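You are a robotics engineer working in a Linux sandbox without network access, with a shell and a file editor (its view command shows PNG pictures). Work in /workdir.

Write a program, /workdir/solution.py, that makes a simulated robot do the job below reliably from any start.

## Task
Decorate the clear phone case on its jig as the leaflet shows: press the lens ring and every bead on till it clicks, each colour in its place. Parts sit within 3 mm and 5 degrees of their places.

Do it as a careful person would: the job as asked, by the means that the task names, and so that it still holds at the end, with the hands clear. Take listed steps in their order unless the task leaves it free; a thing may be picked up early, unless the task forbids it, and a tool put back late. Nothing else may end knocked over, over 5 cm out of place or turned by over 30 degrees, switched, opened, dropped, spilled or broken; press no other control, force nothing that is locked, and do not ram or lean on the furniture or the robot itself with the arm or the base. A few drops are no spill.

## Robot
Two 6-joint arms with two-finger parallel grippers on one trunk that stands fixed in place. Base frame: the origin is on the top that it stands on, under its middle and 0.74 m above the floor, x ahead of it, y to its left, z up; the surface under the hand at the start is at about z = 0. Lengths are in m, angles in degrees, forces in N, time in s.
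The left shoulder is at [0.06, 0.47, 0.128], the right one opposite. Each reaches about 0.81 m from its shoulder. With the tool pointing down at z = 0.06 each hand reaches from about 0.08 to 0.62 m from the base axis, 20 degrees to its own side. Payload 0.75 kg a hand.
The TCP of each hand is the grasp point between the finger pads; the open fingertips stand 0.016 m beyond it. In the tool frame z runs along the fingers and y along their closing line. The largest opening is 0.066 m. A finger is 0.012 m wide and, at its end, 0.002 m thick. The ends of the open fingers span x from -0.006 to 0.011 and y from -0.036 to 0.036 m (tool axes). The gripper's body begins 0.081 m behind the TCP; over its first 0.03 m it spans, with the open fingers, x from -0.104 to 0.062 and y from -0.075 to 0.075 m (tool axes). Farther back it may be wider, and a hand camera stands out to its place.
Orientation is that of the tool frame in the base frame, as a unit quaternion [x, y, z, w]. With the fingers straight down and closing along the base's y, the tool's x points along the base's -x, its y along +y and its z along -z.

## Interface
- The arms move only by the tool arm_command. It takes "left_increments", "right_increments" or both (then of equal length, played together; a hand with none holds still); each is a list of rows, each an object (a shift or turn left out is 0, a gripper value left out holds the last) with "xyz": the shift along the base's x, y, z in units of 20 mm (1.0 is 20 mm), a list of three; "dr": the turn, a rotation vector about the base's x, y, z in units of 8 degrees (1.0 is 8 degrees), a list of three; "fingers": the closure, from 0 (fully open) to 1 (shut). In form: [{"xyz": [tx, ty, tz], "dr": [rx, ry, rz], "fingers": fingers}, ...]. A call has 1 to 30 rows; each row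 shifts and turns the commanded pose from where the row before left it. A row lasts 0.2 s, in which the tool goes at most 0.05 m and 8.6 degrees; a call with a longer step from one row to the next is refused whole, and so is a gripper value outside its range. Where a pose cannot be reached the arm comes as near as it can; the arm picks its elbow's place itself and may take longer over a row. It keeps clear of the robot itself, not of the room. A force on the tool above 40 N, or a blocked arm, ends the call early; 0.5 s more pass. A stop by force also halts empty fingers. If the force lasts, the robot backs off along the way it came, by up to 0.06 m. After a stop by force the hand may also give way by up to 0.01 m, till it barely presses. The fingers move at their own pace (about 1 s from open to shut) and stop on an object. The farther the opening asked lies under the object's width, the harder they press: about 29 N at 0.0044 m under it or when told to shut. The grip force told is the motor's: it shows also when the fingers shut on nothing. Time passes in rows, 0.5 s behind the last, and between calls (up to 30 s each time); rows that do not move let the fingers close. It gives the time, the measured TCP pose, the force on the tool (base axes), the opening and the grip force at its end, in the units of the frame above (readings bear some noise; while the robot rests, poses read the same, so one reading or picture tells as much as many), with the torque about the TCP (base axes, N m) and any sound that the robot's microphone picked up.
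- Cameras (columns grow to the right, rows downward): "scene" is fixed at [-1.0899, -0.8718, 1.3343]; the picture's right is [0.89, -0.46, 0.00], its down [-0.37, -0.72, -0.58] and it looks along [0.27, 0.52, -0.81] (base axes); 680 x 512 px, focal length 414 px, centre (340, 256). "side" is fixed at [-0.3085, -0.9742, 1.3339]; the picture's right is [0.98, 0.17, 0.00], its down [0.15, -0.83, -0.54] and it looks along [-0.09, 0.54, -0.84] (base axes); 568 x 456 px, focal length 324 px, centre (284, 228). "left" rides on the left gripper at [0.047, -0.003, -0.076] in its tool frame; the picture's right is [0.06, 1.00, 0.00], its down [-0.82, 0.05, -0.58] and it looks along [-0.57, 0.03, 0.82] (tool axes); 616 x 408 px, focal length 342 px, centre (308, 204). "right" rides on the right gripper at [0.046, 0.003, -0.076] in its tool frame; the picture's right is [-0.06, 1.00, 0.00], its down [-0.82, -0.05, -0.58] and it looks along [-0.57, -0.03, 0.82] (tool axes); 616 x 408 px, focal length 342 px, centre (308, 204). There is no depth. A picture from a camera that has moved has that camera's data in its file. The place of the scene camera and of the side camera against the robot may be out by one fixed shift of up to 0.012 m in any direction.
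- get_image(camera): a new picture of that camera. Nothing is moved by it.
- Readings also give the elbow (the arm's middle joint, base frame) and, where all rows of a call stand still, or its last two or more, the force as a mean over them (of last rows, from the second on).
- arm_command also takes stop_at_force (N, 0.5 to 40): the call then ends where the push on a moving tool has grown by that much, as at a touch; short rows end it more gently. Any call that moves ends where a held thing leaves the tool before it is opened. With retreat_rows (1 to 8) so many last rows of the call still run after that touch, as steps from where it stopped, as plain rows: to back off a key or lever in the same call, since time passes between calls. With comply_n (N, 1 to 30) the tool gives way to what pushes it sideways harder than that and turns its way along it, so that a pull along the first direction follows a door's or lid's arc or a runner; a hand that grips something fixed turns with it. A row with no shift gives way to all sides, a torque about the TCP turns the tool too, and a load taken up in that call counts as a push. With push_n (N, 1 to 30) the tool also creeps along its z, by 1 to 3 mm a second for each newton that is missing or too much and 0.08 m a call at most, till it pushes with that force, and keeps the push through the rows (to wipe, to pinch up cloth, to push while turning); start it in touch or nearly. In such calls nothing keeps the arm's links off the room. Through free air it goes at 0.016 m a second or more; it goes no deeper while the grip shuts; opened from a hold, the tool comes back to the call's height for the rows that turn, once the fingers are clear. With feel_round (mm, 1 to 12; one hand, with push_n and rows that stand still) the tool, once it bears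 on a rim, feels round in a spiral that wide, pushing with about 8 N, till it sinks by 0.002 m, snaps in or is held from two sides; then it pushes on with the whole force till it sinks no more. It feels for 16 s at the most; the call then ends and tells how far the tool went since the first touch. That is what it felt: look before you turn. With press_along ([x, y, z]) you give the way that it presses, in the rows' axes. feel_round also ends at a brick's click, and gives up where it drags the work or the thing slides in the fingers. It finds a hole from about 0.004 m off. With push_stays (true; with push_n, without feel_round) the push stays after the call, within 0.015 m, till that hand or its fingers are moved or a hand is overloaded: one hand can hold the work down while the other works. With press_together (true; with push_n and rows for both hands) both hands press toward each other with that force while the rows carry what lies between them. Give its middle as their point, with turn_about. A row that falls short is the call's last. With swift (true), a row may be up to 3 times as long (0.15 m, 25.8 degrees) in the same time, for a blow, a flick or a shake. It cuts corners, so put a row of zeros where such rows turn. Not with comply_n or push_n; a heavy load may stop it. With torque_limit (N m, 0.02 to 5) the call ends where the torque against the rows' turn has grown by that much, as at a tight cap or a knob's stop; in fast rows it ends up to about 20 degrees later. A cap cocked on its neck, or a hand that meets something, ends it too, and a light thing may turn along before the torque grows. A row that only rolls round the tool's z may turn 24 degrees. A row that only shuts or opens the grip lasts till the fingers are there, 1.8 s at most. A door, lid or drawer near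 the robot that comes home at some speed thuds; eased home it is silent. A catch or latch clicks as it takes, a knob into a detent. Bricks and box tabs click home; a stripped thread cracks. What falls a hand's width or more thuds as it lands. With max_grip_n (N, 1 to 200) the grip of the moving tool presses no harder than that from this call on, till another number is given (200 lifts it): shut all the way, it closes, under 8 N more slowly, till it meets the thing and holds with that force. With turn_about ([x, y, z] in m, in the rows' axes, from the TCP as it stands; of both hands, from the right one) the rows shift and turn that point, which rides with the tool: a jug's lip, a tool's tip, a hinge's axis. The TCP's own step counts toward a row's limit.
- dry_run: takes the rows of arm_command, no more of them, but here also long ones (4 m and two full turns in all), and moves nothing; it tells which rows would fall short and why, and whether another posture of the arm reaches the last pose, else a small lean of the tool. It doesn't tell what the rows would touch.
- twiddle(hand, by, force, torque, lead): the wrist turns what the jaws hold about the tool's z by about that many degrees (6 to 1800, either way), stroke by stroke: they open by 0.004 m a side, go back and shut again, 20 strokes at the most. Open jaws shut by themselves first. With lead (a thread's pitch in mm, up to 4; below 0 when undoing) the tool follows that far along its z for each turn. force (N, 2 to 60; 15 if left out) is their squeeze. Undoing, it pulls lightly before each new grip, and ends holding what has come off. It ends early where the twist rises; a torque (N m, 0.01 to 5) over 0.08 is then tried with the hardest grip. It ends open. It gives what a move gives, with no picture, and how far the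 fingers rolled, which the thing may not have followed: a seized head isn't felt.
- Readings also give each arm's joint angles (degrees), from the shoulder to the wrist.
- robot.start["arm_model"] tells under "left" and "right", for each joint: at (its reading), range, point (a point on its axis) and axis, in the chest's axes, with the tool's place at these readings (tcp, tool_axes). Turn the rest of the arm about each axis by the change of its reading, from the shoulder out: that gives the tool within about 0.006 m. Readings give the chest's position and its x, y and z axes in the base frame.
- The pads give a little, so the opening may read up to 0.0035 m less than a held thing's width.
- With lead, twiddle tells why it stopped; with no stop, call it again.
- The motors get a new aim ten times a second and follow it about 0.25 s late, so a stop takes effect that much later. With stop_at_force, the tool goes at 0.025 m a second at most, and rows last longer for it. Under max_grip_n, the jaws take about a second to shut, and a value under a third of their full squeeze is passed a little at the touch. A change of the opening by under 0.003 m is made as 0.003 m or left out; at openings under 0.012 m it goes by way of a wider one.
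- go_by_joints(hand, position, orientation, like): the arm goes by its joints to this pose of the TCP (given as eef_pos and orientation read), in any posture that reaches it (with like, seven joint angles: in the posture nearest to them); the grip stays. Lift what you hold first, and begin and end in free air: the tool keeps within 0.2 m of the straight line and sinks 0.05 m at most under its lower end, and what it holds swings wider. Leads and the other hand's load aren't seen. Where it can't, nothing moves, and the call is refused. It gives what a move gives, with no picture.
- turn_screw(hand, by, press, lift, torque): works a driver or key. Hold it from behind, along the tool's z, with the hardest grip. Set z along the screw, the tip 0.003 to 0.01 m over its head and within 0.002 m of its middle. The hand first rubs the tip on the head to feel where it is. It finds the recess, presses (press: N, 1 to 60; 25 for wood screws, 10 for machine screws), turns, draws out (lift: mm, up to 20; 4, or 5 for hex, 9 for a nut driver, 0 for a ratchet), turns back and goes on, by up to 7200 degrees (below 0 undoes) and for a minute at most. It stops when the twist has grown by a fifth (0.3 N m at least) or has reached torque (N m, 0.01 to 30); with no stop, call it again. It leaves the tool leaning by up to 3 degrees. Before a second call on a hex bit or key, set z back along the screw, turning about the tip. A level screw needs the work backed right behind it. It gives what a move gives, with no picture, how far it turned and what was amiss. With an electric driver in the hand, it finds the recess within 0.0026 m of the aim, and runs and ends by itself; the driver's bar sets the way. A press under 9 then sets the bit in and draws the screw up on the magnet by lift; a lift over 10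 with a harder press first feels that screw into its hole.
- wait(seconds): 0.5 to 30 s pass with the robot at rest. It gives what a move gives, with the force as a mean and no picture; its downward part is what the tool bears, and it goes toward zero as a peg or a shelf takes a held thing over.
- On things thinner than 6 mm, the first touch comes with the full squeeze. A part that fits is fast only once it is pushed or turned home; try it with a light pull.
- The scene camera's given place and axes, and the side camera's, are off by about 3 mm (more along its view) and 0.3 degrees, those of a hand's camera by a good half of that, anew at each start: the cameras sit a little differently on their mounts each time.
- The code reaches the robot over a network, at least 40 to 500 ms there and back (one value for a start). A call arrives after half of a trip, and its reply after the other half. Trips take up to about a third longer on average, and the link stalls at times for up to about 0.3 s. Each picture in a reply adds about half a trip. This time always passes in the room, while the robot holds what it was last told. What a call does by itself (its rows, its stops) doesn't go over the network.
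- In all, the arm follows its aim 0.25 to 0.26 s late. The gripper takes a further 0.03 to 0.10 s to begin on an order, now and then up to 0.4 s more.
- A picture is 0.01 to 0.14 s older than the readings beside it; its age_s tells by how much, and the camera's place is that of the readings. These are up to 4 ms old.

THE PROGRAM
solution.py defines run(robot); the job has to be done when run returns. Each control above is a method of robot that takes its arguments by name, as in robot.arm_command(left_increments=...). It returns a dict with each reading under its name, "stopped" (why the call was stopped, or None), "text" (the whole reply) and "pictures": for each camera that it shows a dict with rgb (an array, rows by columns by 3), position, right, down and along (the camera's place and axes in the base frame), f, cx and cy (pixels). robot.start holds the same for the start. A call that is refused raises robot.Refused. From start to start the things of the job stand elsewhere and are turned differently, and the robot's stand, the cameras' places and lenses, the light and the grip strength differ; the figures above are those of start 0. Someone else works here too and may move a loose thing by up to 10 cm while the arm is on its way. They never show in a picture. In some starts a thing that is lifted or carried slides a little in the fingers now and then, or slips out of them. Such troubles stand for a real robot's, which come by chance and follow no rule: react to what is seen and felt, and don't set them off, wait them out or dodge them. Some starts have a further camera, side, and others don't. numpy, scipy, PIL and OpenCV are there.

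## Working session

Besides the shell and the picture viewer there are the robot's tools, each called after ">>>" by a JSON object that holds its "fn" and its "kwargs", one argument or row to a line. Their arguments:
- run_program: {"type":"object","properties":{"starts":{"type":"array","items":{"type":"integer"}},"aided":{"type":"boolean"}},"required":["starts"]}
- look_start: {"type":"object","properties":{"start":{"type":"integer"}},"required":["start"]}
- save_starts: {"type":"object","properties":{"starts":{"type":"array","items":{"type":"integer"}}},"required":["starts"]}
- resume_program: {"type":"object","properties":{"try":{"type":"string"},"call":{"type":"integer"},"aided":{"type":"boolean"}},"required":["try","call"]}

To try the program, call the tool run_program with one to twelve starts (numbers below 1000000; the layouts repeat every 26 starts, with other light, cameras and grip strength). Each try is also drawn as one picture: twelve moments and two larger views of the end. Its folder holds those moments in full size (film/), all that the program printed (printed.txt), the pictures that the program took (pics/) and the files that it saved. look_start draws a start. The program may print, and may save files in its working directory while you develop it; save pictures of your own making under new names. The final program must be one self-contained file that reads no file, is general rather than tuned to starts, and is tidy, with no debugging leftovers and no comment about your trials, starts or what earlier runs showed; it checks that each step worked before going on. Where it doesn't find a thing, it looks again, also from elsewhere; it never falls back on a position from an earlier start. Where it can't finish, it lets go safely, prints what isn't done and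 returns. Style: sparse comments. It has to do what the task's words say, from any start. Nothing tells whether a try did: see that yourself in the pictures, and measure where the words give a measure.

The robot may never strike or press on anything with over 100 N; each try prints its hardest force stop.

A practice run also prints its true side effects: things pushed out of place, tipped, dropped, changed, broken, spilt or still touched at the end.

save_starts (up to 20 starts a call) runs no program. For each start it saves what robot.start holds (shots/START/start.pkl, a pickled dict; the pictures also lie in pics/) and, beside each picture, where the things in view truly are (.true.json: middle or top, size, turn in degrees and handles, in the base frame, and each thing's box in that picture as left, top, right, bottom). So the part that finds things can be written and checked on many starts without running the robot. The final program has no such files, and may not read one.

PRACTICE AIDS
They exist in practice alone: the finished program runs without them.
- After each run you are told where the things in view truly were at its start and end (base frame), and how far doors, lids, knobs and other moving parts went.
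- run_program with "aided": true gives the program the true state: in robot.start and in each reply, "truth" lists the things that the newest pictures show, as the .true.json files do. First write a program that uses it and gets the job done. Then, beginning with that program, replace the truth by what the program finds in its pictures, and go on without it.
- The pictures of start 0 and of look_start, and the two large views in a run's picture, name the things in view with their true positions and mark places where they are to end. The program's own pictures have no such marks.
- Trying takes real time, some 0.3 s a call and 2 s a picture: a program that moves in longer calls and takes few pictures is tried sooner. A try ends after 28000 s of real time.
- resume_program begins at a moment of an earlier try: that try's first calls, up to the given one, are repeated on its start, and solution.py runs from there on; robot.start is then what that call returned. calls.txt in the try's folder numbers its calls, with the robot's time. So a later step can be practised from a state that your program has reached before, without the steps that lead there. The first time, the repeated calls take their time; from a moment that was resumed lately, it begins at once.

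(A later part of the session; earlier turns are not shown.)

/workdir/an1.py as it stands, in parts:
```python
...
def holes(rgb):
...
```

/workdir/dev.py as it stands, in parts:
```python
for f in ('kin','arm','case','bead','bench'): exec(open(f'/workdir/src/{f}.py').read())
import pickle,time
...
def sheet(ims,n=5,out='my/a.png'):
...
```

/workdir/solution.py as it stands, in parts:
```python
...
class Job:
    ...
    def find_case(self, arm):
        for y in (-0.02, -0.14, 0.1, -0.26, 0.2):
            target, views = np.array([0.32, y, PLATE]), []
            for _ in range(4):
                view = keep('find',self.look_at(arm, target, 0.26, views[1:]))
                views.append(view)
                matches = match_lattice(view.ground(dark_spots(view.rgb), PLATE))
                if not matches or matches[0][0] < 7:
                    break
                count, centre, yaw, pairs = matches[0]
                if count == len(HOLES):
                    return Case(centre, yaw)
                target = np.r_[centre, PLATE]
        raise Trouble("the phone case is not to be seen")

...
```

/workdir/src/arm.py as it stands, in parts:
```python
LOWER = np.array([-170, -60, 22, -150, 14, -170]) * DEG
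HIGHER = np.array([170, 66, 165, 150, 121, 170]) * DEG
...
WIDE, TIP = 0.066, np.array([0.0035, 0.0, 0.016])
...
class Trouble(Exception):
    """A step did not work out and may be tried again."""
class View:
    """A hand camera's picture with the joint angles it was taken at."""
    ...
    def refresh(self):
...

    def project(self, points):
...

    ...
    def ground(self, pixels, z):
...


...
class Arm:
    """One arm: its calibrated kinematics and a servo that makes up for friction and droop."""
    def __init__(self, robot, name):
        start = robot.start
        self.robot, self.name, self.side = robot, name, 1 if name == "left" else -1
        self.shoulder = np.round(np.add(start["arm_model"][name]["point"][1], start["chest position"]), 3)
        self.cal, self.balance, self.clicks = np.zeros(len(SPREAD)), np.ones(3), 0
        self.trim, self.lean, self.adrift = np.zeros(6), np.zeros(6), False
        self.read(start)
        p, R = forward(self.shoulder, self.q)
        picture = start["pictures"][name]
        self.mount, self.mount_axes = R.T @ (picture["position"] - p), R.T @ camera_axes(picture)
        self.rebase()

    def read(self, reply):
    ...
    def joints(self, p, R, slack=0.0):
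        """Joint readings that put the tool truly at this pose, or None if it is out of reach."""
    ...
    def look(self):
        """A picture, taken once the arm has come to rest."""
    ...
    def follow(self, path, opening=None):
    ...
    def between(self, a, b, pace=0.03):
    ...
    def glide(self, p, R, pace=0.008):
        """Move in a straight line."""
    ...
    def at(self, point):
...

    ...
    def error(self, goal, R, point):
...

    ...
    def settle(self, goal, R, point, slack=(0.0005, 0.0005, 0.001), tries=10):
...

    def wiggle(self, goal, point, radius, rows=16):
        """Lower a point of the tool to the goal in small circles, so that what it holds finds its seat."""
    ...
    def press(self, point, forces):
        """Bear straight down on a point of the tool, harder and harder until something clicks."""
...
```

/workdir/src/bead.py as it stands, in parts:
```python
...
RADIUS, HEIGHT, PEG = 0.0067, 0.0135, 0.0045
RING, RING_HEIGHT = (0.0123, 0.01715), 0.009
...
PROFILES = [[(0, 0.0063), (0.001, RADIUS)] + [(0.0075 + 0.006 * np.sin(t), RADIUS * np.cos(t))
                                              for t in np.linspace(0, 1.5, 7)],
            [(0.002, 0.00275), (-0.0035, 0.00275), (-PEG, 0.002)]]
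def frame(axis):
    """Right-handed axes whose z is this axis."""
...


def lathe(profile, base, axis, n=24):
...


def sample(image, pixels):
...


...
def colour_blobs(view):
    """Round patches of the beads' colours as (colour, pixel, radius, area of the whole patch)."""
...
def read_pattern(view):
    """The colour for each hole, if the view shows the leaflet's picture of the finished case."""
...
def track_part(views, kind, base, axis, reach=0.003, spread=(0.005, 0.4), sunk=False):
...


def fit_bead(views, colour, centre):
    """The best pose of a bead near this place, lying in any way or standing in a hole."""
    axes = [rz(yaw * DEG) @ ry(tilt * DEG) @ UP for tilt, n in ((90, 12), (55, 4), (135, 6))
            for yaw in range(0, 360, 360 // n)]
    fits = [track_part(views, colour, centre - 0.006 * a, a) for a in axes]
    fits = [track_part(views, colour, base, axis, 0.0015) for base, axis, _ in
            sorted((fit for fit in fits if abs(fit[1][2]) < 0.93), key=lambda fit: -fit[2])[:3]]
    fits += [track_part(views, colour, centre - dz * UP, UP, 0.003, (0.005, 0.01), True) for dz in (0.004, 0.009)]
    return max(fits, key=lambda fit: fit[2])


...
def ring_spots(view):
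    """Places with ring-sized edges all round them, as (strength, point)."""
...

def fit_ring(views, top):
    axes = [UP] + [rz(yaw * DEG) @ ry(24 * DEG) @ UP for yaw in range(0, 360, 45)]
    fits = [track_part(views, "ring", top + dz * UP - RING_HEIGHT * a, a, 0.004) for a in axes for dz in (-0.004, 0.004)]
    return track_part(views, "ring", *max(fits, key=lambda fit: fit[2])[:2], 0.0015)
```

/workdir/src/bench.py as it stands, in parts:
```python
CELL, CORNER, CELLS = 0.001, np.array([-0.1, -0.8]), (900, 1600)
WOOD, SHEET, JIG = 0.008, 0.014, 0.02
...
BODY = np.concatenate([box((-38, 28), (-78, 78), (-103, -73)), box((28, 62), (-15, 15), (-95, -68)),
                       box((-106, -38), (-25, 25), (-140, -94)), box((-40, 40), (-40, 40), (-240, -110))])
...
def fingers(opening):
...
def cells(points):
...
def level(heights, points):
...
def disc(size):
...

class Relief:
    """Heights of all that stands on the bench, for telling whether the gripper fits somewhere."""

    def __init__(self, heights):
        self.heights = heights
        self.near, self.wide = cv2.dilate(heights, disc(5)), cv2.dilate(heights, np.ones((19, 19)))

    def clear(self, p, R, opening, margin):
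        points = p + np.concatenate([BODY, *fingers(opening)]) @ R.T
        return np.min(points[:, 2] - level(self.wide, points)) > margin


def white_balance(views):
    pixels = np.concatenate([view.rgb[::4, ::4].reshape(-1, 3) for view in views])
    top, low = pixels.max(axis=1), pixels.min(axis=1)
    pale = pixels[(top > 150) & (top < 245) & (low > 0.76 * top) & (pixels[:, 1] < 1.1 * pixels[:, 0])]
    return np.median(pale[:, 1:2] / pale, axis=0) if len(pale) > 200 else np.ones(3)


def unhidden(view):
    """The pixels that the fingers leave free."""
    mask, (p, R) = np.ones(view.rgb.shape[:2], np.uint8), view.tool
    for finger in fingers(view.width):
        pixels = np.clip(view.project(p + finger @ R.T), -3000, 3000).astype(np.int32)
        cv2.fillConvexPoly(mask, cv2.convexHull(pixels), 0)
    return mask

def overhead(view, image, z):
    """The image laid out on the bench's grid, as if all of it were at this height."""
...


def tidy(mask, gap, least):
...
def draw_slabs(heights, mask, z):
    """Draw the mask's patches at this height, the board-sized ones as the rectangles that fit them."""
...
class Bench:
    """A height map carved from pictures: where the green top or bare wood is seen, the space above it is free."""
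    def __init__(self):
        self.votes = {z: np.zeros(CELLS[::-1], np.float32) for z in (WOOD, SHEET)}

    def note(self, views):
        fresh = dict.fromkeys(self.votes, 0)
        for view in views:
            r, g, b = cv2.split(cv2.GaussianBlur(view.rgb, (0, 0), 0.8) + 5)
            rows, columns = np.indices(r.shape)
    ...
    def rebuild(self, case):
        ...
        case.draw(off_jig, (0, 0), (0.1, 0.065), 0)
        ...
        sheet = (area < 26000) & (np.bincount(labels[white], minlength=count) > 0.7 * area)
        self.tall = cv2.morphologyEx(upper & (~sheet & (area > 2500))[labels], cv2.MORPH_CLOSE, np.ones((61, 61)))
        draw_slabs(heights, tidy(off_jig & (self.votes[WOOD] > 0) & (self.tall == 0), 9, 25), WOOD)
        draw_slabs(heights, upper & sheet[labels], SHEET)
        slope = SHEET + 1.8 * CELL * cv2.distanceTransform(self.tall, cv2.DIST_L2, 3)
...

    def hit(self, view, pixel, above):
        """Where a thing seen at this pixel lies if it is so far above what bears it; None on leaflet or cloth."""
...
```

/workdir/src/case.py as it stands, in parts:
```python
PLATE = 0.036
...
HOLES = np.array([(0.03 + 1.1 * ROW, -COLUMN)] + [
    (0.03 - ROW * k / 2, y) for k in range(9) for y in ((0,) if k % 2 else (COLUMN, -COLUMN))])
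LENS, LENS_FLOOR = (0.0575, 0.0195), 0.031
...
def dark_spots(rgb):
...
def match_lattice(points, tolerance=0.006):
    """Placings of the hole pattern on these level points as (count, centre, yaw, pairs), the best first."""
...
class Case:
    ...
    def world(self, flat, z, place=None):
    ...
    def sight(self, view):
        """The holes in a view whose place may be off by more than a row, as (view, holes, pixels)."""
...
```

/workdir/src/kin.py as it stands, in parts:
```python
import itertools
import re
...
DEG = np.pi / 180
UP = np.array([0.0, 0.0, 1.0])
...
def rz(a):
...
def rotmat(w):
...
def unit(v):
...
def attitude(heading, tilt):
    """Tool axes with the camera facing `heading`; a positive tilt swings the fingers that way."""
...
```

View /workdir/my/a.png

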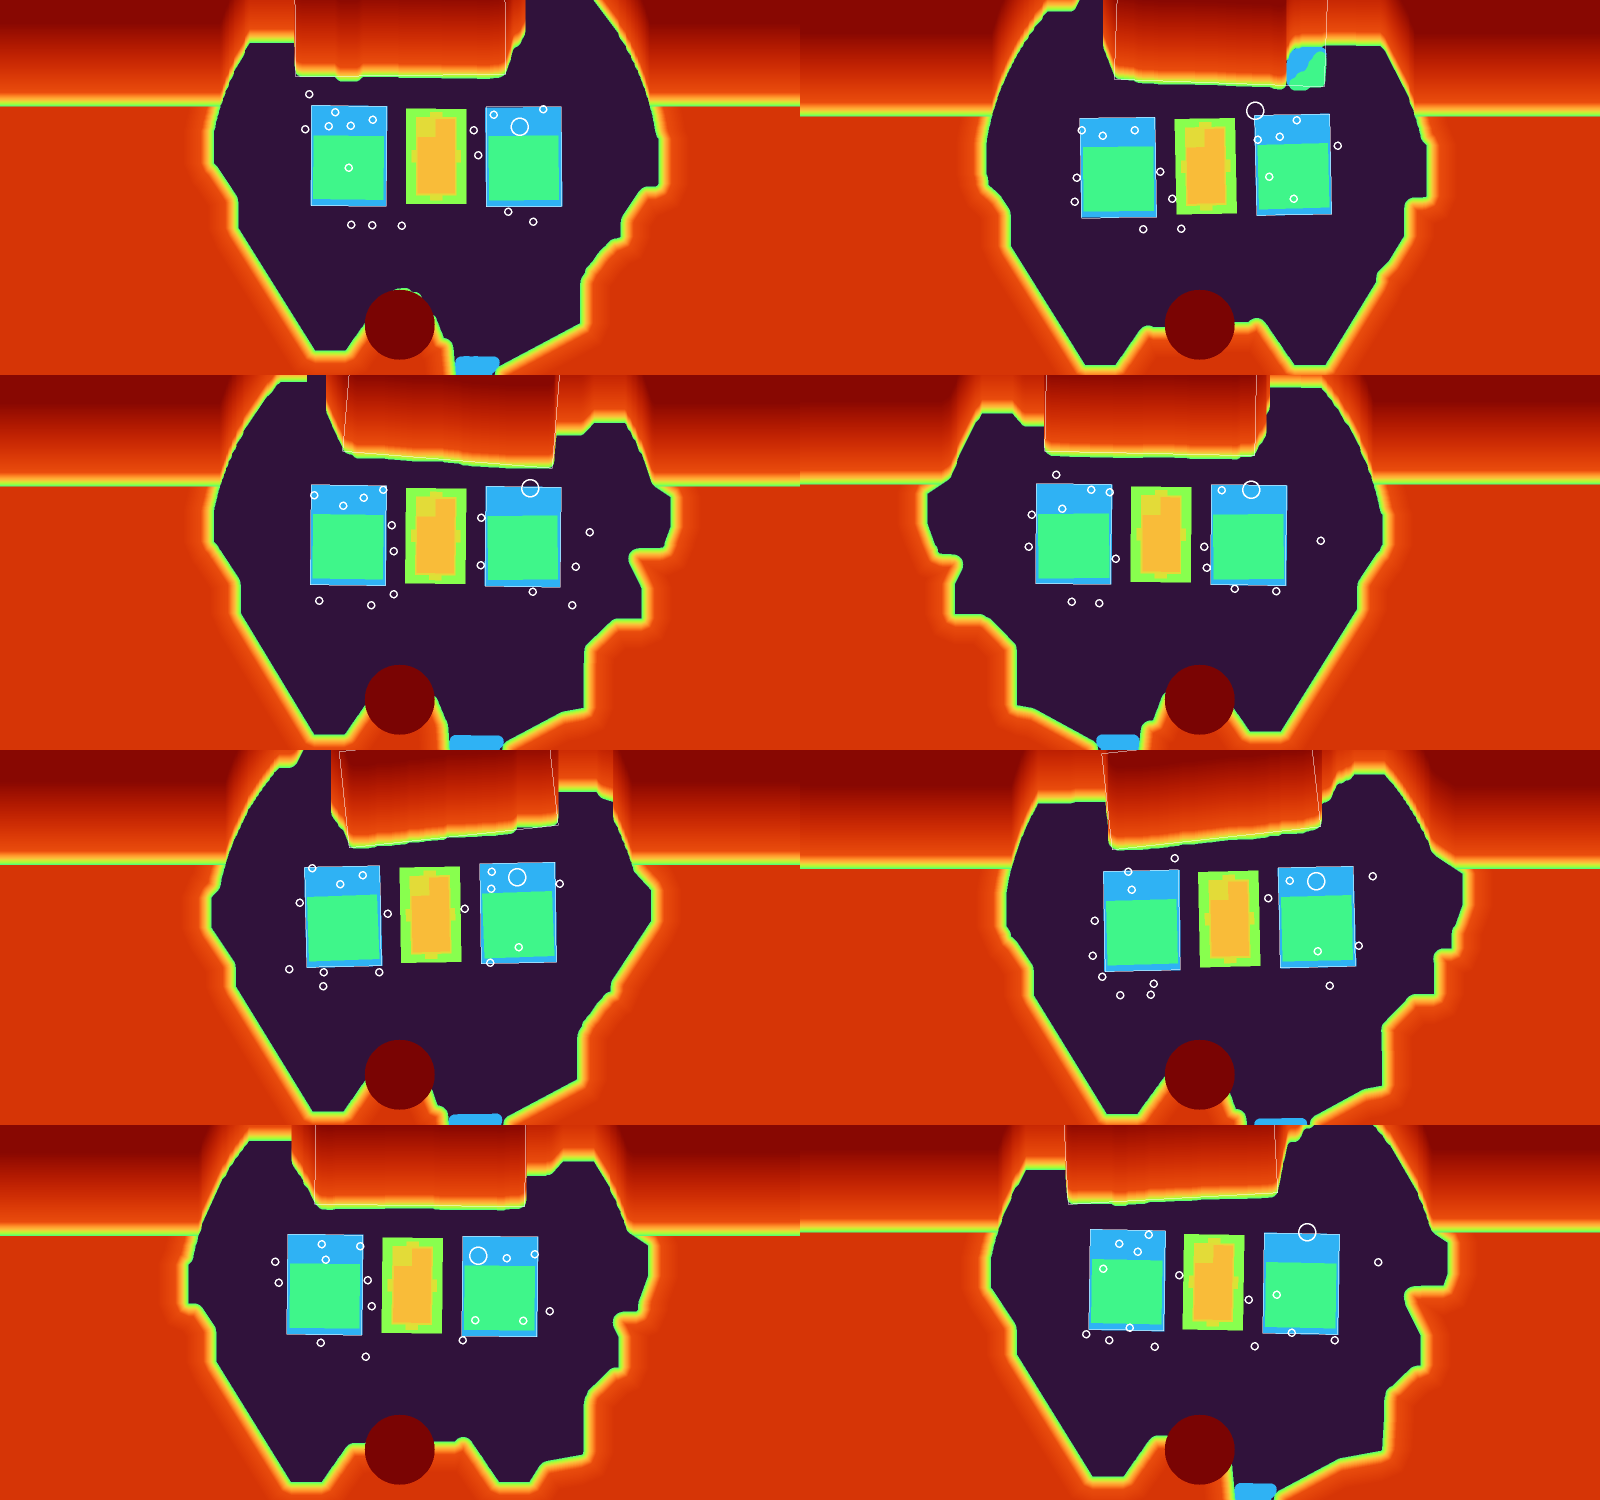

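```bash
cd /workdir && python3 - <<'E'
s=open('src/bench.py').read()
a=s.index('class Relief'); b=s.index('def white_balance')
s=s[:a]+'''class Relief:
    """Heights of all that stands on the bench, for telling whether the gripper fits somewhere."""

    def __init__(self, heights):
        self.heights, self.wide = heights, cv2.dilate(heights, np.ones((19, 19)))
        self.grown = {gap * CELL: cv2.dilate(heights, disc(2 * gap + 1)) for gap in (5, 3, 2, 1)}

    def clear(self, p, R, opening, margin):
        points = p + np.concatenate([BODY, *fingers(opening), [TIP + 0.008 * UP]]) @ R.T
        return np.min(points[:, 2] - level(self.wide, points)) > margin

    def room(self, p, R, openings):
        """How far the fingers stay from things beside them; 0 if the gripper does not fit."""
        body = p + BODY @ R.T
        if np.min(body[:, 2] - level(self.wide, body)) < 0.004:
            return 0
        points = p + np.concatenate([finger for opening in openings for finger in fingers(opening)]) @ R.T
        return next((gap for gap, grown in self.grown.items() if np.min(points[:, 2] - level(grown, points)) > 0), 0)

    def hides(self, point, way):
        line = point + np.arange(0.012, 0.08, 0.003)[:, None] * way
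        return np.min(line[:, 2] - level(self.heights, line)) < 0.007


'''+s[b:]
s=s.replace('''        self.tall = cv2.morphologyEx(upper & (~sheet & (area > 2500))[labels], cv2.MORPH_CLOSE, np.ones((61, 61)))
''','''        tall, behind = upper & (~sheet & (area > 2500))[labels], np.zeros_like(upper)
        case.draw(behind, (0.32, 0), (0.2, 0.5), 1)
        tall |= tidy(behind & (self.votes[WOOD] > 0), 9, 25)
        self.tall = cv2.morphologyEx(tall, cv2.MORPH_CLOSE, np.ones((61, 61)))
''').replace("draw_slabs(heights, upper & sheet[labels], SHEET)","draw_slabs(heights, upper & sheet[labels] & (self.tall == 0), SHEET)")
open('src/bench.py','w').write(s)
E
cat > src/plan.py <<'E'


class Part:
    """A bead or the ring; `blur` is how far off its place may be, `axis` points from underside to top."""

    def __init__(self, kind, centre, blur=0.0, axis=UP):
        self.kind, self.centre, self.blur, self.axis, self.misses = kind, centre, blur, axis, 0
        self.radius, self.height = (RING[1], RING_HEIGHT) if kind == "ring" else (RADIUS, HEIGHT)

    @property
    def base(self):
        return self.centre - self.axis * self.height / 2

    def put(self, base, axis):
        self.centre, self.axis = base + axis * self.height / 2, axis
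        return self

    def moved(self, p, R):
        return Part(self.kind, p + R @ self.centre, axis=R @ self.axis)

    def seen_from(self, p, R):
        return self.moved(-R.T @ p, R.T)

    def solid(self):
        profile = [(0, self.radius), (self.height, self.radius)] if self.kind == "ring" else sum(PROFILES, [])
        return lathe(profile, self.base, self.axis)

    def draw(self, heights, margin):
        cell, reach = cells(self.centre), 25
        window = heights[max(cell[1] - reach, 0):cell[1] + reach, max(cell[0] - reach, 0):cell[0] + reach]
        y, x = np.indices(window.shape) - np.minimum(cell[::-1], reach)[:, None, None]
        r = np.maximum(np.hypot(x, y) * CELL - margin, 0) / self.radius
        top = self.solid()[:, 2].max() if self.kind == "ring" else self.centre[2] + RADIUS * np.sqrt(np.abs(1 - r ** 2))
        np.maximum(window, np.where(r <= 1, top, 0), out=window, casting="unsafe")


class Seat:
    def __init__(self, kind, base, name):
        self.home, self.name = Part(kind, base).put(base, UP), name
        self.filled = self.clicked = self.tried = False


def reach_cost(arm, relief, p, R, openings):
    """How awkward it is to come straight down into this pose; infinite if it cannot be done."""
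    q = arm.joints(p, R)
    room = 0 if q is None or arm.joints(p + 0.06 * UP, R) is None else relief.room(p, R, openings)
    if not room:
        return np.inf
    limits = np.minimum(q - LOWER, HIGHER - q) / (np.array([10, 10, 20, 30, 15, 10]) * DEG)
    return 0.003 / room - 0.6 + np.sum(np.maximum(1 - limits, 0) ** 2) + 0.15 * abs(q[3])


def cheapest(options):
    best = min(options, key=lambda option: option[0], default=None)
    return best if best and np.isfinite(best[0]) else None


def seating(arm, relief, held, seat):
    """The best (cost, position, axes) of the tool for setting what it holds upright into the seat."""
    options, width = [], 2 * held.radius
    for heading in np.arange(0, 360, 15) * DEG:
        R = rz(heading) @ frame(held.axis).T
        p = seat.home.base - R @ held.base
        options.append((reach_cost(arm, relief, p, R, (width, width + 0.005)), p, R))
    return cheapest(options)


def grasps(part):
    """Side grips that leave the underside free, as (cost, position, axes, kind of grip)."""
    for spin in np.arange(0, 360, 15) * DEG:
        axes = frame(part.axis) @ rz(spin)
        if abs(axes[2, 1]) > 0.2:
            continue
        for pitch, rise in itertools.product((0, 12, 24, 36, 45, 50, -12, -24, -40, -45), (0.0015, 0.003)):
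            R, sine = axes @ attitude(0, pitch * DEG), np.sin(pitch * DEG)
            if R[2, 2] < -0.58:
                tip = part.base + axes @ (0.0025 * sine, 0, rise + 0.0045 * abs(sine))
                cost = abs(sine) + 0.5 * (pitch < 0) + 600 * rise + 4 * abs(axes[2, 1]) + R[2, 2]
                yield cost, tip - R @ TIP, R, (pitch, rise)


def plan_transfer(arms, relief, part, seat):
    """The best (cost, arm, position, axes, opening) for a grip in which the part can go straight to its seat."""
    options, width = [], 2 * part.radius
    for rank, arm in enumerate(arms):
        seatings = {}
        for cost, p, R, grip in grasps(part):
            for gap in (0.011, 0.006):
                picking = reach_cost(arm, relief, p, R, (width, width + gap)) + 0.012 / gap
                if np.isfinite(picking) and grip not in seatings:
                    seatings[grip] = seating(arm, relief, part.seen_from(p, R), seat)
                if seatings.get(grip):
                    options.append((cost + picking + seatings[grip][0] + 0.5 * rank, arm, p, R, width + gap))
    return cheapest(options)


def plan_pinch(arms, relief, part):
    """Like plan_transfer, but any grip will do that lifts the part out of where it lies."""
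    options, solid = [], part.solid()
    for heading, tilt in itertools.product(range(0, 360, 10), (0, 15, -15, 30, -30)):
        R = attitude(heading * DEG, tilt * DEG)
        local = solid @ R
        a, b = (local[np.abs(local[:, 1] - y) < 0.0003].mean(axis=0) for y in (local[:, 1].min(), local[:, 1].max()))
        width, skew = b[1] - a[1], np.linalg.norm((b - a)[::2])
        for (rank, arm), depth, gap in itertools.product(enumerate(arms), (0.004, 0.002), (0.01, 0.005)):
            p = R @ (np.r_[(a + b)[:2] / 2, max(a[2], b[2]) + depth] - TIP)
            cost = 300 * skew + 200 * width + abs(tilt) / 30 + 0.006 / depth + 0.012 / gap + 0.5 * rank
            options.append((cost + reach_cost(arm, relief, p, R, (width, width + gap)), arm, p, R, width + gap))
    return cheapest(options)


def plan_rest(arm, relief, held, R, seat):
    """A pose that lays the held part on a bare spot, if possible turned so that it can go on to its seat."""
    room = cv2.distanceTransform((relief.heights == 0).astype(np.uint8), cv2.DIST_L2, 3) * CELL
    spots = np.array([(x, y * arm.side, 0) for x in np.arange(0.14, 0.42, 0.02) for y in np.arange(0, 0.46, 0.02)])
    spots = spots[level(room, spots) > held.radius + 0.015]
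    costs = np.abs(np.linalg.norm(spots - arm.shoulder, axis=1) - 0.36) - 3 * np.minimum(level(room, spots), 0.06)
    lying, width, fallback = held.moved(0, R), 2 * held.radius, None
    for spot in spots[np.argsort(costs)[:12]]:
        options = []
        for turn in map(rz, np.arange(0, 360, 30) * DEG):
            p = spot - turn @ np.r_[lying.centre[:2], lying.solid()[:, 2].min() - 0.0005]
            cost = reach_cost(arm, relief, p + 0.004 * UP, turn @ R, (width + 0.015,))
            if np.isfinite(cost):
                fallback = fallback or (p, turn @ R)
                onward = plan_transfer([arm], relief, held.moved(p, turn @ R), seat)
                options += [(0.3 * cost + onward[0], p, turn @ R)] if onward else []
        if options:
            return cheapest(options)[1:]
    return fallback


def plan_press(arms, relief, seat):
    """How to bear on a seated part with the fingertips: (cost, arm, point of the tool, its goal, axes, opening)."""
    options, home = [], seat.home
    for (rank, arm), heading, tilt in itertools.product(enumerate(arms), range(0, 360, 15), (0, 8, 16, 24)):
        R = attitude(heading * DEG, tilt * DEG)
        if home.kind == "ring":
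            point, goal, opening = TIP + (0.005 * (tilt > 0), 0, 0), home.base + home.height * UP, sum(RING) - 0.0015
        else:
            point, goal, opening = TIP, home.centre - RADIUS * R[:, 2], 0.0
        cost = reach_cost(arm, relief, goal - R @ point, R, (opening,)) + tilt / 12 + 0.7 * rank
        options.append((cost, arm, point, goal, R, opening))
    return cheapest(options)
E
cat > src/job.py <<'E'


SIGHT = unit([-0.33, 0, 0.94])
# Calibration views as (heading, side to look from, tilt, distance).
CALIBRATION = [(0, 0, 5, 0.25), (-50, 0, 10, 0.22), (-100, -50, 25, 0.2), (-140, 0, 35, 0.18), (-30, -70, 35, 0.2),
               (0, 0, 35, 0.17), (40, 60, 30, 0.22), (100, 20, 15, 0.16), (140, 0, 35, 0.2)]
SURVEY = [(-0.13, 0.08), (0, 0.08), (0.12, 0.08), (0.12, 0.28), (0, 0.28), (-0.13, 0.28)]


class Job:
    def __init__(self, robot):
        self.robot, self.random = robot, np.random.default_rng(0)
        self.arms = [Arm(robot, "left"), Arm(robot, "right")]
        self.first_views = {arm: View(arm, robot.start["pictures"][arm.name]) for arm in self.arms}
        self.bench, self.case, self.loose, self.seats = Bench(), None, [], []
        self.held = self.picked_as = self.lost_at = None
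        self.update_relief()

    @property
    def arm(self):
        return self.arms[0]

    def update_relief(self, without=None):
        heights = self.bench.heights.copy()
        for part in self.loose:
            if part is not without:
                part.draw(heights, 0.002)
        for seat in self.seats:
            if seat.filled and seat is not without:
                seat.home.draw(heights, 0)
        self.relief = Relief(heights)

    # Moving

    def use(self, arm):
        if arm is not self.arm:
            self.park()
            self.arms.reverse()

    def park(self):
        self.travel(self.arm.joints(np.array([0.27, self.arm.side * 0.5, 0.25]), attitude(0, 0)))

    def headroom(self, p, R, opening, least):
        """The lowest place above this pose where the gripper is clear of everything."""
        for rise in np.arange(least, 0.085, 0.01):
            if self.relief.clear(p + rise * UP, R, opening, 0.022):
                break
        return p + rise * UP

    def rise(self, least=0.0):
        p, R = self.arm.pose()
        above = self.headroom(p, R, self.arm.width, least)
        if above[2] > p[2]:
            self.arm.glide(above, R)

    def travel(self, goal, opening=None):
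        arm = self.arm
        if not self.relief.clear(*arm.pose(), arm.width, 0.012):
            self.rise()
        for lift in (0, 4, 8, 14, 25):
            raised = np.array([0, -lift * DEG, 0, 0, 0, 0])
            stops = [arm.q, arm.q + raised, goal + raised, goal] if lift else [arm.q, goal]
            path = [q for a, b in zip(stops, stops[1:]) for q in arm.between(a, b, 0.02 if self.held else 0.03)]
            if all(self.relief.clear(*arm.pose(q), width, 0.015)
                   for q in path[:-1] for width in (arm.width, opening or 0)):
                return arm.follow(path, opening)
        raise Trouble("there is no free way for the arm")

    def come_over(self, p, R, opening=None, least=0.025):
        above = self.headroom(p, R, self.arm.width if opening is None else opening, least)
        goal = self.arm.joints(above, R, 3 * DEG)
        if goal is None:
            raise Trouble("the way down is out of reach")
        self.travel(goal, opening)

    # Looking

    def look_at(self, target, distance, sides=(UP,), earlier=()):
        """A view of the target from near one of these sides, and from another side than the earlier views."""
        arm, options = self.arm, []
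        for lean, azimuth in [(0, 0), *itertools.product((18, 35, 50), range(0, 360, 30))]:
            swing = rotmat(rz(azimuth * DEG) @ (0, lean * DEG, 0))
            way = swing[:, 2]
            cost = 4 * np.arccos(min(np.max(np.dot(sides, way)), 1)) + 3 * self.relief.hides(target, way)
            cost += 5 * any(way @ unit(view.eye - target) > np.cos(32 * DEG) for view in earlier)
            for heading in range(0, 360, 30):
                R = swing @ attitude(heading * DEG, np.arcsin(SIGHT[0]))
                p = target - R @ (arm.mount + SIGHT * distance)
                q = arm.joints(p, R, -4 * DEG)
                if q is not None:
                    options.append((cost + 0.4 * np.linalg.norm((q - arm.q) * (2, 2, 2, 1, 1, 0.7)), q, p, R))
        for _, q, p, R in sorted(options, key=lambda option: option[0]):
            if self.relief.clear(p, R, WIDE, 0.02):
                self.travel(q, WIDE)
                return arm.look()
        raise Trouble("there is no place to look from")

    def find_case(self):
        for y in (0, -0.12, 0.12, -0.24, 0.22):
            target, views = np.array([0.32, y, PLATE]), []
            for _ in range(4):
                views.append(self.look_at(target, 0.26, earlier=views[1:]))
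                matches = match_lattice(views[-1].ground(dark_spots(views[-1].rgb), PLATE))
                if not matches or matches[0][0] < 7:
                    break
                count, centre, yaw, _ = matches[0]
                if count == len(HOLES):
                    return Case(centre, yaw)
                target = np.r_[centre, PLATE]
        raise Trouble("the phone case is not to be seen")

    def calibrate(self, loose):
        """Learn the arm's true kinematics from views of the case's holes."""
        arm, views, sightings, errors = self.arm, [], [], []
        for count, (heading, azimuth, tilt, distance) in enumerate(CALIBRATION * 2):
            again = count // len(CALIBRATION)
            if again and len(sightings) >= 6 and max(errors) < 1:
                break
            target = self.case.world((0, 0), PLATE)
            outward = np.arctan2(*(target - arm.shoulder)[1::-1])
            for more in np.array([0, 10, 20]) + 5 * again:
                R = (rotmat(rz(outward) @ (0, -more * DEG, 0))
                     @ rotmat(rz(outward - arm.side * azimuth * DEG) @ (0, -tilt * DEG, 0))
                     @ attitude(outward - arm.side * (heading + 20 * again) * DEG, 0))
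                p = target - R @ (arm.mount + SIGHT * distance)
                q = arm.joints(p, R)
                if q is not None and self.relief.clear(p, R, WIDE, 0.02):
                    break
            else:
                continue
            self.travel(q)
            views.append(arm.look())
            sighting = self.case.sight(views[-1])
            if sighting:
                sightings.append(sighting)
                errors = self.case.calibrate(arm, sightings, loose)
            while len(sightings) > 4 and max(errors) > 1:
                del sightings[np.argmax(errors)]
                errors = self.case.calibrate(arm, sightings, loose)
        if len(sightings) < 5:
            raise Trouble(f"the {arm.name} camera cannot make out the case's holes")
        arm.balance = white_balance(views)
        views.append(self.first_views[arm])
        for view in views:
            view.refresh()
        return views

    def read_leaflet(self, views):
        patterns = [tuple(pattern) for pattern in map(read_pattern, views) if pattern]
        for y, z in itertools.product((0, 0.1, -0.1, 0.2, -0.2), (0.06, 0.12)):
            if any(patterns.count(pattern) > 1 for pattern in patterns):
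                break
            pattern = read_pattern(self.look_at(self.case.world((0.15 + 0.7 * z, y), z), 0.24, [unit((-1, 0, 1))]))
            patterns += [tuple(pattern)] if pattern else []
        if not patterns:
            raise Trouble("the leaflet cannot be read")
        return max(patterns, key=patterns.count)

    def prepare(self):
        views, survey = [], []
        for arm in self.arms[::-1]:
            self.use(arm)
            loose = self.case is None
            self.case = self.case or self.find_case()
            views += self.calibrate(loose)
            survey += [self.look_at(self.case.world((x, y * arm.side), 0), 0.28) for x, y in SURVEY]
        self.seats = [Seat("ring", self.case.world(LENS, LENS_FLOOR), "the lens ring")]
        self.take_in(survey, views)
        for n, (hole, colour) in enumerate(zip(HOLES, self.read_leaflet(views))):
            self.seats.append(Seat(colour, self.case.world(hole, PLATE), f"{colour} bead {n + 1} from the lens end"))

    def take_in(self, views, others=()):
        self.bench.note([*views, *others])
        self.bench.rebuild(self.case)
        for view in views:
            self.spot(view)
        self.update_relief()

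    def parts_in(self, view):
        lens, found = self.seats[0], []
        for colour, pixel, radius, area in colour_blobs(view):
            centre = self.bench.hit(view, pixel, RADIUS)
            if centre is None:
                continue
            scale = (centre - view.eye) @ view.axes[:, 2] / view.f
            # The phone shows yellow through the case's sides and its lens opening.
            by_phone = colour == "yellow" and level(self.bench.heights, view.ground(pixel, LENS_FLOOR)[0]) > SHEET
            if by_phone and np.linalg.norm(view.ground(pixel, LENS_FLOOR) - lens.home.base) < 0.026:
                continue
            if (0.0055 if by_phone else 0.0035) < radius * scale < 0.009 and (by_phone or area * scale ** 2 < 6e-4):
                found.append((colour, centre))
        if not lens.filled:
            for strength, point in ring_spots(view):
                top = self.bench.hit(view, view.project(point), RING_HEIGHT)
                if strength > 0.37 and top is not None and np.linalg.norm(np.cross(
                        unit(top - view.eye), lens.home.centre - top)) > 0.007:
                    found.append(("ring", top - UP * RING_HEIGHT / 2))
        for kind, centre in found:
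            seated = any(seat.filled and seat.home.kind == kind and np.linalg.norm(seat.home.centre - centre) < 0.008
                         for seat in self.seats)
            if not seated and unit(view.eye - centre)[2] > 0.6:
                yield Part(kind, centre, blur(view, centre))

    def spot(self, view):
        """Bring the list of loose parts up to date with what this view shows."""
        fresh, unseen = list(self.parts_in(view)), list(self.loose)
        pairs = [(np.linalg.norm(old.centre - new.centre), old, new)
                 for old in unseen for new in fresh if old.kind == new.kind]
        for gap, old, new in sorted(pairs, key=lambda pair: pair[0]):
            if old in unseen and new in fresh and gap < old.radius + old.blur + new.blur:
                unseen.remove(old)
                fresh.remove(new)
                if new.blur < old.blur or gap > old.blur + new.blur:
                    old.centre, old.blur = new.centre, new.blur
        shown = cv2.erode(unhidden(view), np.ones((41, 41)), borderValue=0)
        for part in unseen:
            way = unit(view.eye - part.centre)
            if way[2] > 0.88 and sample(shown, view.project(part.centre)) and part.kind != "ring":
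                self.loose.remove(part)
        self.loose += fresh

    def nearer_arm(self, point):
        return min(self.arms, key=lambda arm: np.linalg.norm(point - arm.shoulder) - 0.06 * (arm is self.arm))

    def search(self, kind):
        """Look for missing parts of this kind: first where one was lost, and if none is left, all over the bench."""
        wanted = sum(seat.home.kind == kind and not seat.filled for seat in self.seats)
        targets = []
        if self.lost_at is not None:
            targets += [(wanted, self.lost_at * (1, 1, 0) + rz(n * 120 * DEG) @ (-0.08 * (n > 0), 0, 0)) for n in range(4)]
        outskirts = [(-0.24, 0.1), (-0.22, 0.3), (-0.08, 0.42), (0.1, 0.42), (0.22, 0.3), (0, 0)]
        for places, side in itertools.product((SURVEY, outskirts), (self.arm.side, -self.arm.side)):
            targets += [(1, self.case.world((x, y * side) + self.random.uniform(-0.03, 0.03, 2), 0)) for x, y in places]
        self.lost_at = None
        for enough, target in targets:
            if sum(part.kind == kind for part in self.loose) >= enough:
                break
            self.use(self.nearer_arm(target))
            with contextlib.suppress(Trouble):
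                self.take_in([self.look_at(target, 0.28)])

    def inspect(self, part):
        """Find out exactly how the part lies."""
        self.use(self.nearer_arm(part.centre))
        views = [self.look_at(part.centre, 0.17)]
        self.spot(views[0])
        fit = fit_ring if part.kind == "ring" else functools.partial(fit_bead, part.kind)
        base, axis, score = fit(views, part.centre)
        while score > 0.3 and len(views) < 3:
            across = frame(axis)[:, 0]
            turns = (0, 180) if part.kind != "ring" and len(views) == 1 else range(0, 360, 30)
            sides = [unit(rz(turn * DEG) @ across + UP) for turn in turns]
            views.append(self.look_at(part.centre, 0.17, sides, views))
            base, axis, score = fit(views, part.centre)
            if abs(axis[2]) < 0.1 and score > 0.62:
                break
        if score < 0.45 or part not in self.loose:
            self.forget(part)
            raise Trouble("the part is not where it was seen")
        part.put(base, axis)
        if abs(axis[2]) < 0.1 or axis[2] > 0.997:
            part.axis = UP if axis[2] > 0.5 else unit(axis * (1, 1, 0))
            sag = min(np.array([0, WOOD, SHEET, JIG, PLATE]) - part.solid()[:, 2].min() - PEG * (
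                part.kind != "ring" and axis[2] > 0.5), key=abs)
            part.centre = part.centre + UP * 0.7 * sag * (abs(sag) < 0.0025)
        part.blur = 0.001

    def forget(self, part):
        self.loose, self.lost_at = [other for other in self.loose if other is not part], part.centre

    def sits(self, seat, views):
        home = seat.home
        base, axis, score = track_part(views, home.kind, home.base, UP, 0.002, (0.002, 0.08), True)
        return score > 0.4 and np.linalg.norm(base - home.base) < 0.003 and axis[2] > 0.98

    def check(self, seat):
        self.use(self.nearer_arm(seat.home.centre))
        views = [self.look_at(seat.home.centre, 0.17)]
        views.append(self.look_at(seat.home.centre, 0.17, earlier=views))
        seat.filled, seat.tried = self.sits(seat, views), False
        self.spot(views[0])
        self.update_relief()

    # Handling

    def pick(self, part, arm, p, R, opening):
        self.use(arm)
        self.come_over(p, R, opening)
        arm.glide(p + 0.022 * UP, R)
        base, axis, score = track_part([arm.look()], part.kind, part.base, part.axis, 0.003,
                                       (np.diag([0.002, 0.002, 0.0004]), 0.015), part.axis[2] > 0.9)
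        if score < 0.35 or np.linalg.norm(base - part.base) > 0.0035:
            self.forget(part)
            raise Trouble("the part has moved")
        p = p + base - part.base
        part.put(base, part.axis)
        arm.glide(p + 0.008 * UP, R, 0.005)
        arm.settle(p + R @ TIP + 0.005 * UP, R, TIP, (0.0012, 0.0012, 0.004), 5)
        if arm.settle(p + R @ TIP, R, TIP, (0.0007, 0.0007, 0.0007)) > 0.003:
            raise Trouble("the fingers do not get down to the part")
        arm.grip(0)
        self.forget(part)
        if not -0.0035 < arm.width - 2 * part.radius < 0.006:
            arm.grip(opening)
            raise Trouble("the fingers missed the part")
        held = part.seen_from(*arm.pose())
        if abs(held.axis[1]) < 0.25:
            held.centre, held.axis = held.centre * (1, 0, 1), unit(held.axis * (1, 0, 1))
        self.held, self.picked_as, self.lost_at = held, R, None
        self.rise(0.03)

    def check_grip(self):
        """Follow the held part in case it has slid in the fingers."""
        held, view = self.held, self.arm.look()
        if self.arm.width < 2 * held.radius - 0.004:
            raise Trouble("the part has left the fingers")
        part, fits = held.moved(*view.tool), []
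        for x, z in itertools.product((0, -0.003, 0.003), (0, 0.003)):
            guess = part.base + view.tool[1] @ (x, 0, z)
            base, axis, score = track_part([view], held.kind, guess, part.axis, 0.002, (0.0008, 0.05))
            fits.append((score + 0.04 * (x == z == 0), base, axis))
        self.held = part.put(*max(fits, key=lambda fit: fit[0])[1:]).seen_from(*view.tool)

    def insert(self, seat):
        arm, home = self.arm, seat.home.base
        clicks, seat.tried = arm.clicks, True
        for radii in ((0.0012, 0.002, 0.002), (0.002, 0.003, 0.004)):
            plan = seating(arm, self.relief, self.held, seat)
            if not plan:
                break
            self.come_over(*plan[1:])
            self.check_grip()
            point, R = self.held.base, rotmat(np.cross(plan[2] @ self.held.axis, UP)) @ plan[2]
            if not np.isfinite(reach_cost(arm, self.relief, home + 0.002 * UP - R @ point, R, (arm.width,))):
                continue
            for radius in radii:
                mouth = home + (PEG + 0.0025) * UP
                arm.glide(mouth + 0.002 * UP - R @ point, R, 0.005)
                arm.settle(mouth, R, point, (0.0005, 0.0005, 0.0012), 8)
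                arm.wiggle(home - 0.0015 * UP, point, radius)
                if arm.at(point)[2] < home[2] + PEG - 0.002:
                    if arm.clicks == clicks:
                        arm.press(point, (8, 13, 17))
                    seat.filled = seat.clicked = arm.clicks > clicks
                    return self.release(0.005)
            self.rise(0.02)
        raise Trouble("the part does not go in")

    def release(self, gap):
        self.arm.grip(self.arm.width + 0.001 + gap)
        self.held = None
        self.rise(0.03)

    def lay_down(self, seat):
        arm, pose = self.arm, plan_rest(self.arm, self.relief, self.held, self.picked_as, seat)
        if not pose:
            raise Trouble("there is no bare spot for the part")
        p, R = pose
        self.come_over(p, R)
        arm.glide(p + 0.003 * UP, R, 0.005)
        arm.settle(p + R @ TIP, R, TIP, (0.004, 0.004, 0.0006), 6)
        self.loose.append(self.held.moved(*arm.pose()))
        self.loose[-1].blur, self.loose[-1].misses = 0.01, -1
        self.release(0.012)

    def press_home(self, seat):
        self.update_relief(seat)
        plan = plan_press(self.arms, self.relief, seat)
        self.update_relief()
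        if not plan:
            raise Trouble("the fingers cannot get at the part")
        _, arm, point, goal, R, opening = plan
        self.use(arm)
        self.come_over(goal - R @ point, R, opening)
        arm.glide(goal + 0.006 * UP - R @ point, R, 0.005)
        arm.settle(goal + 0.004 * UP, R, point)
        clicks = arm.clicks
        arm.glide(goal - 0.001 * UP - R @ point, R, 0.002)
        arm.press(point, (12, 18, 23, 28))
        seat.clicked = arm.clicks > clicks
        self.rise(0.03)

    def fetch(self, seat):
        kind = seat.home.kind
        self.search(kind)
        parts = [part for part in self.loose if part.kind == kind]
        if not parts:
            raise Trouble("no such part is to be seen")
        part = min(parts, key=lambda part: part.misses + np.linalg.norm(part.centre - self.arm.shoulder))
        part.misses += 1
        self.inspect(part)
        self.update_relief(part)
        direct = plan_transfer(self.arms, self.relief, part, seat)
        plan = direct or plan_pinch(self.arms, self.relief, part)
        if not plan:
            raise Trouble("the fingers cannot get at the part")
        self.pick(part, *plan[1:])
        if direct:
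            self.insert(seat)
        else:
            self.lay_down(seat)

    def recover(self, seat):
        """Get the hand clear and empty."""
        arm = self.arm
        if self.held:
            arm.grip(0)
            if arm.width < 2 * self.held.radius - 0.004:
                self.held, self.lost_at = None, arm.at(TIP)
        self.rise(0.02 * arm.adrift)
        if self.held:
            self.lay_down(seat)

    def fill(self, seat, attempts):
        for _ in range(attempts):
            try:
                self.update_relief()
                self.recover(seat)
                if seat.clicked:
                    return
                if seat.tried:
                    self.check(seat)
                if seat.filled:
                    seat.tried = True
                    self.press_home(seat)
                else:
                    self.fetch(seat)
            except (Trouble, self.robot.Refused) as trouble:
                print(f"{seat.name}: {trouble}")


def run(robot):
    job = Job(robot)
    job.prepare()
    for seat in job.seats:
        job.fill(seat, 8)
    job.park()
    for seat in job.seats:
        if not seat.clicked:
            print("Not done:", seat.name)
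E
python3 - <<'E'
s=open('/workdir/src/bead.py').read()
s=s.replace("def fit_bead(views, colour, centre)","def fit_bead(colour, views, centre)")
s=s.replace("def fit_ring(views, top)","def fit_ring(views, centre)").replace('''    fits = [track_part(views, "ring", top + dz * UP - RING_HEIGHT * a, a, 0.004) for a in axes for dz in (-0.004, 0.004)]''','''    fits = [track_part(views, "ring", centre - dz * UP, axis, 0.004) for axis in axes for dz in (0.001, 0.008)]''')
open('/workdir/src/bead.py','w').write(s)
s=open('/workdir/src/bench.py').read()
s=s.replace('''        self.votes = {z: np.zeros(CELLS[::-1], np.float32) for z in (WOOD, SHEET)}
''','''        self.votes = {z: np.zeros(CELLS[::-1], np.float32) for z in (WOOD, SHEET)}
        # Until the bench has been seen, keep well above it and away from its back.
        x = CORNER[0] + CELL * np.arange(CELLS[0], dtype=np.float32)
        self.heights = np.tile(np.clip((x - 0.45) * 1.7, 0.04, 0.28).astype(np.float32), (CELLS[1], 1))
        cv2.circle(self.heights, cells((0, 0)).tolist(), 70, 1.0, -1)
''')
s=s.replace('''def overhead(''','''def blur(view, point):
    """How far off a place may be that was reckoned from this view alone."""
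    way = view.eye - point
    return 0.007 * np.linalg.norm(way) + 0.005 * np.hypot(way[0], way[1]) / way[2]


def overhead(''')
open('/workdir/src/bench.py','w').write(s)
s=open('/workdir/src/kin.py').read()
s=s.replace("import itertools","import contextlib\nimport functools\nimport itertools")
open('/workdir/src/kin.py','w').write(s)
E
cat > src/debug.py <<'E'


import pickle,time,traceback,os
np.set_printoptions(suppress=True,linewidth=200,precision=1)
D=dict(t0=time.time(),clock=0,calls=0,truth=[],n=0,job=None,case=None)
def log(*a): print('%4d %4.0f %4.0f'%(D['calls'],D['clock'],time.time()-D['t0']),*a,file=D['log'],flush=True)
def ang(a): return np.array([np.arccos(np.clip(a[2],-1,1)),np.arctan2(a[1],a[0])])/DEG
def true_of(part):
    J=D['job']; best=None
    for t in D['truth']:
        if (t['name']=='lens ring' if part.kind=='ring' else t['name']==part.kind+' bead') and D['case']:
            c=J.case.world(np.array(t['centre'][:2])-D['case'][:2],t['centre'][2]); e=(part.base+.0045*part.axis-c)*1000
            if best is None or np.linalg.norm(e)<np.linalg.norm(best[0]): best=(e,t['tilt'])
    return '' if best is None else 'err %s tilt %s'%best
class Spy:
    def __init__(s,r): s.r=r; s.start=r.start; s.Refused=r.Refused
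    def note(s,r):
        D['calls']+=1; D['clock']=r.get('clock',D['clock'])
        for t in r.get('truth') or []:
            if t['name']=='bead phone case': D['case']=t['centre']
        odd=[l for l in r.get('text','').split('\n') if 'heard' in l or 'reach' in l]
        if r.get('stopped') or odd: log('   !',r.get('stopped'),odd)
        return r
    def arm_command(s,**k): r=s.note(s.r.arm_command(**k)); D['last']=r; return r
    def get_image(s,**k): r=s.note(s.r.get_image(**k)); D['truth']=r.get('truth') or []; return r
def hook(owner,name,after=None,before=None):
    f=getattr(owner,name) if owner else globals()[name]
    def g(*a,**k):
        if before: before(*a,**k)
        try: r=f(*a,**k)
        except Trouble as e:
            if not hasattr(e,'seen'): e.seen=1; log('   TROUBLE',name,e)
            raise
        if after: after(r,*a,**k)
        return r
    if owner: setattr(owner,name,g)
    else: globals()[name]=g
def saveview(v,arm):
    D['n']+=1; v.n=D['n']
    pickle.dump(dict(raw=cv2.imencode('.png',v.raw)[1],balance=arm.balance,eye=v.eye,axes=v.axes,f=v.f,centre=v.centre,tool=v.tool,width=v.width,name=arm.name,truth=D['truth'],q=v.q),open('views/%d.pkl'%v.n,'wb'))
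def rel(p): J=D['job']; return (p-J.case.world((0,0),0))@rz(J.case.place[2])*1000
def att(R): return 'att %s'%np.array([np.arctan2(-R[0,1],R[1,1])/DEG,np.arcsin(-R[2,0])/DEG])
def state(J,tag):
    pickle.dump(dict(case=J.case.place,true=D['case'],cals={a.name:a.cal for a in J.arms},sh={a.name:(a.shoulder,a.mount,a.mount_axes) for a in J.arms},heights=cv2.imencode('.png',np.round(J.bench.heights*10000).astype(np.uint16))[1],tall=cv2.imencode('.png',J.bench.tall)[1],loose=[p.__dict__ for p in J.loose],seats=[(s.home.__dict__,s.filled,s.clicked) for s in J.seats]),open('views/state_%s.pkl'%tag,'wb'))
hook(Arm,'look',saveview)
hook(Case,'calibrate',lambda r,c,arm,s,l:D.update(err=r))
hook(Job,'calibrate',lambda r,J,l:log('cal',J.arm.name,np.array(D['err']),J.arm.cal[:6]/DEG,J.arm.cal[6:9]*1000))
hook(Job,'prepare',lambda r,J:(log('prepared',''.join(s.home.kind[0] for s in J.seats),' '.join(p.kind[:2]+str(rel(p.centre).astype(int)) for p in J.loose)),state(J,'0')))
hook(Job,'fill',before=lambda J,s,*a:log('==',s.name))
hook(None,'fit_bead',lambda r,c,v,p:D.update(fit=D.get('fit','')+' v%d:%.2f/%.0f'%(v[-1].n,r[2],ang(r[1])[0])))
hook(None,'fit_ring',lambda r,v,p:D.update(fit=D.get('fit','')+' v%d:%.2f/%.0f'%(v[-1].n,r[2],ang(r[1])[0])))
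hook(None,'track_part',lambda r,v,k,b,*a:D.setdefault('tr',[]).append((r[2],(r[0]-b)*1000,ang(r[1])[0])))
hook(Job,'inspect',lambda r,J,p:(log(' inspect',J.arm.name,rel(p.centre),ang(p.axis),D['fit'],true_of(p)),state(J,D['n'])),lambda J,p:D.update(fit=''))
hook(Job,'forget',lambda r,J,p:log('  forget',p.kind,rel(p.centre),D['fit'],'v%d %.2f %s'%(D['n'],*D['tr'][-1][:2])))
hook(Job,'search',lambda r,J,k:D['n']>D['n0'] and log(' search v%d-%d'%(D['n0']+1,D['n']),[rel(p.centre).astype(int).tolist() for p in J.loose if p.kind==k]),lambda J,k:D.update(n0=D['n']))
hook(None,'plan_pinch',lambda r,*a:log(' PINCH',r and round(r[0],1)))
hook(None,'plan_transfer',lambda r,*a:D.update(cost=r and round(r[0],1)))
hook(Job,'pick',lambda r,J,*a:log('  held',J.held.base*1000,ang(-J.held.axis),'w',J.arm.width),lambda J,part,arm,p,R,o:log(' pick',arm.name,att(R),round(o*1000),'cost',D.get('cost'),np.round(arm.joints(p,R)/DEG)))
hook(Job,'check_grip',lambda r,J:log('  grip v%d'%D['n'],J.held.base*1000,ang(-J.held.axis),[round(t[0],2) for t in D['tr']],att(J.arm.pose()[1]),true_of(J.held.moved(*J.arm.pose()))),lambda J:D.update(tr=[]))
hook(Arm,'settle',lambda r,a,g,R,pt,*x:log('   settle',D['calls']-D['c0'],a.error(g,R,pt)[:3]*-1000,'%.1f'%(np.linalg.norm(a.error(g,R,pt)[3:])/DEG)),lambda *a:D.update(c0=D['calls']))
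hook(Arm,'wiggle',lambda r,a,g,pt,rad:log('   wiggle',rad,(a.at(pt)-g)*1000-[0,0,1.5],a.width))
hook(Arm,'press',lambda r,a,pt,f:log('   press',f[D['calls']-D['c0']-2],rel(a.at(pt))),lambda *a:D.update(c0=D['calls']))
hook(Job,'sits',lambda r,J,s,v:log('  sits',s.name,r,'v%d %.2f %s %.0f'%(D['n'],*D['tr'][-1])))
hook(Job,'lay_down',lambda r,J,s:log(' laid',rel(J.loose[-1].centre),ang(J.loose[-1].axis)))
for n in ('insert','fetch','press_home','recover','check','travel'): hook(Job,n)
_run=run
def run(robot):
    os.makedirs('views',exist_ok=True); D['log']=open('log.txt','w'); spy=Spy(robot); spy.note(robot.start); D['calls']=0
    hook(Job,'__init__',lambda r,J,*a:D.update(job=J))
    if LIMIT: hook(Job,'prepare',lambda r,J:J.seats.__delitem__(slice(LIMIT,None)))
    try: _run(spy)
    except Exception: log(traceback.format_exc())
    log('END',''.join('+' if s.clicked else '-' for s in D['job'].seats))
E
cat > build.sh <<'E'
#!/bin/sh
# build.sh final | build.sh <limit>  (debug build; 0 = all seats)
cd /workdir
cat src/kin.py src/arm.py src/case.py src/bead.py src/bench.py src/plan.py src/job.py > solution.py
if [ "$1" != final ]; then cat src/debug.py >> solution.py; echo "LIMIT=${1:-0}" >> solution.py; fi
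python3 -c "exec(open('solution.py').read())"
E
chmod +x build.sh; ./build.sh 4; sed -i "s/for f in ('kin','arm','case','bead','bench')/for f in ('kin','arm','case','bead','bench','plan','job')/" dev.py
```

```text
(no output)
```

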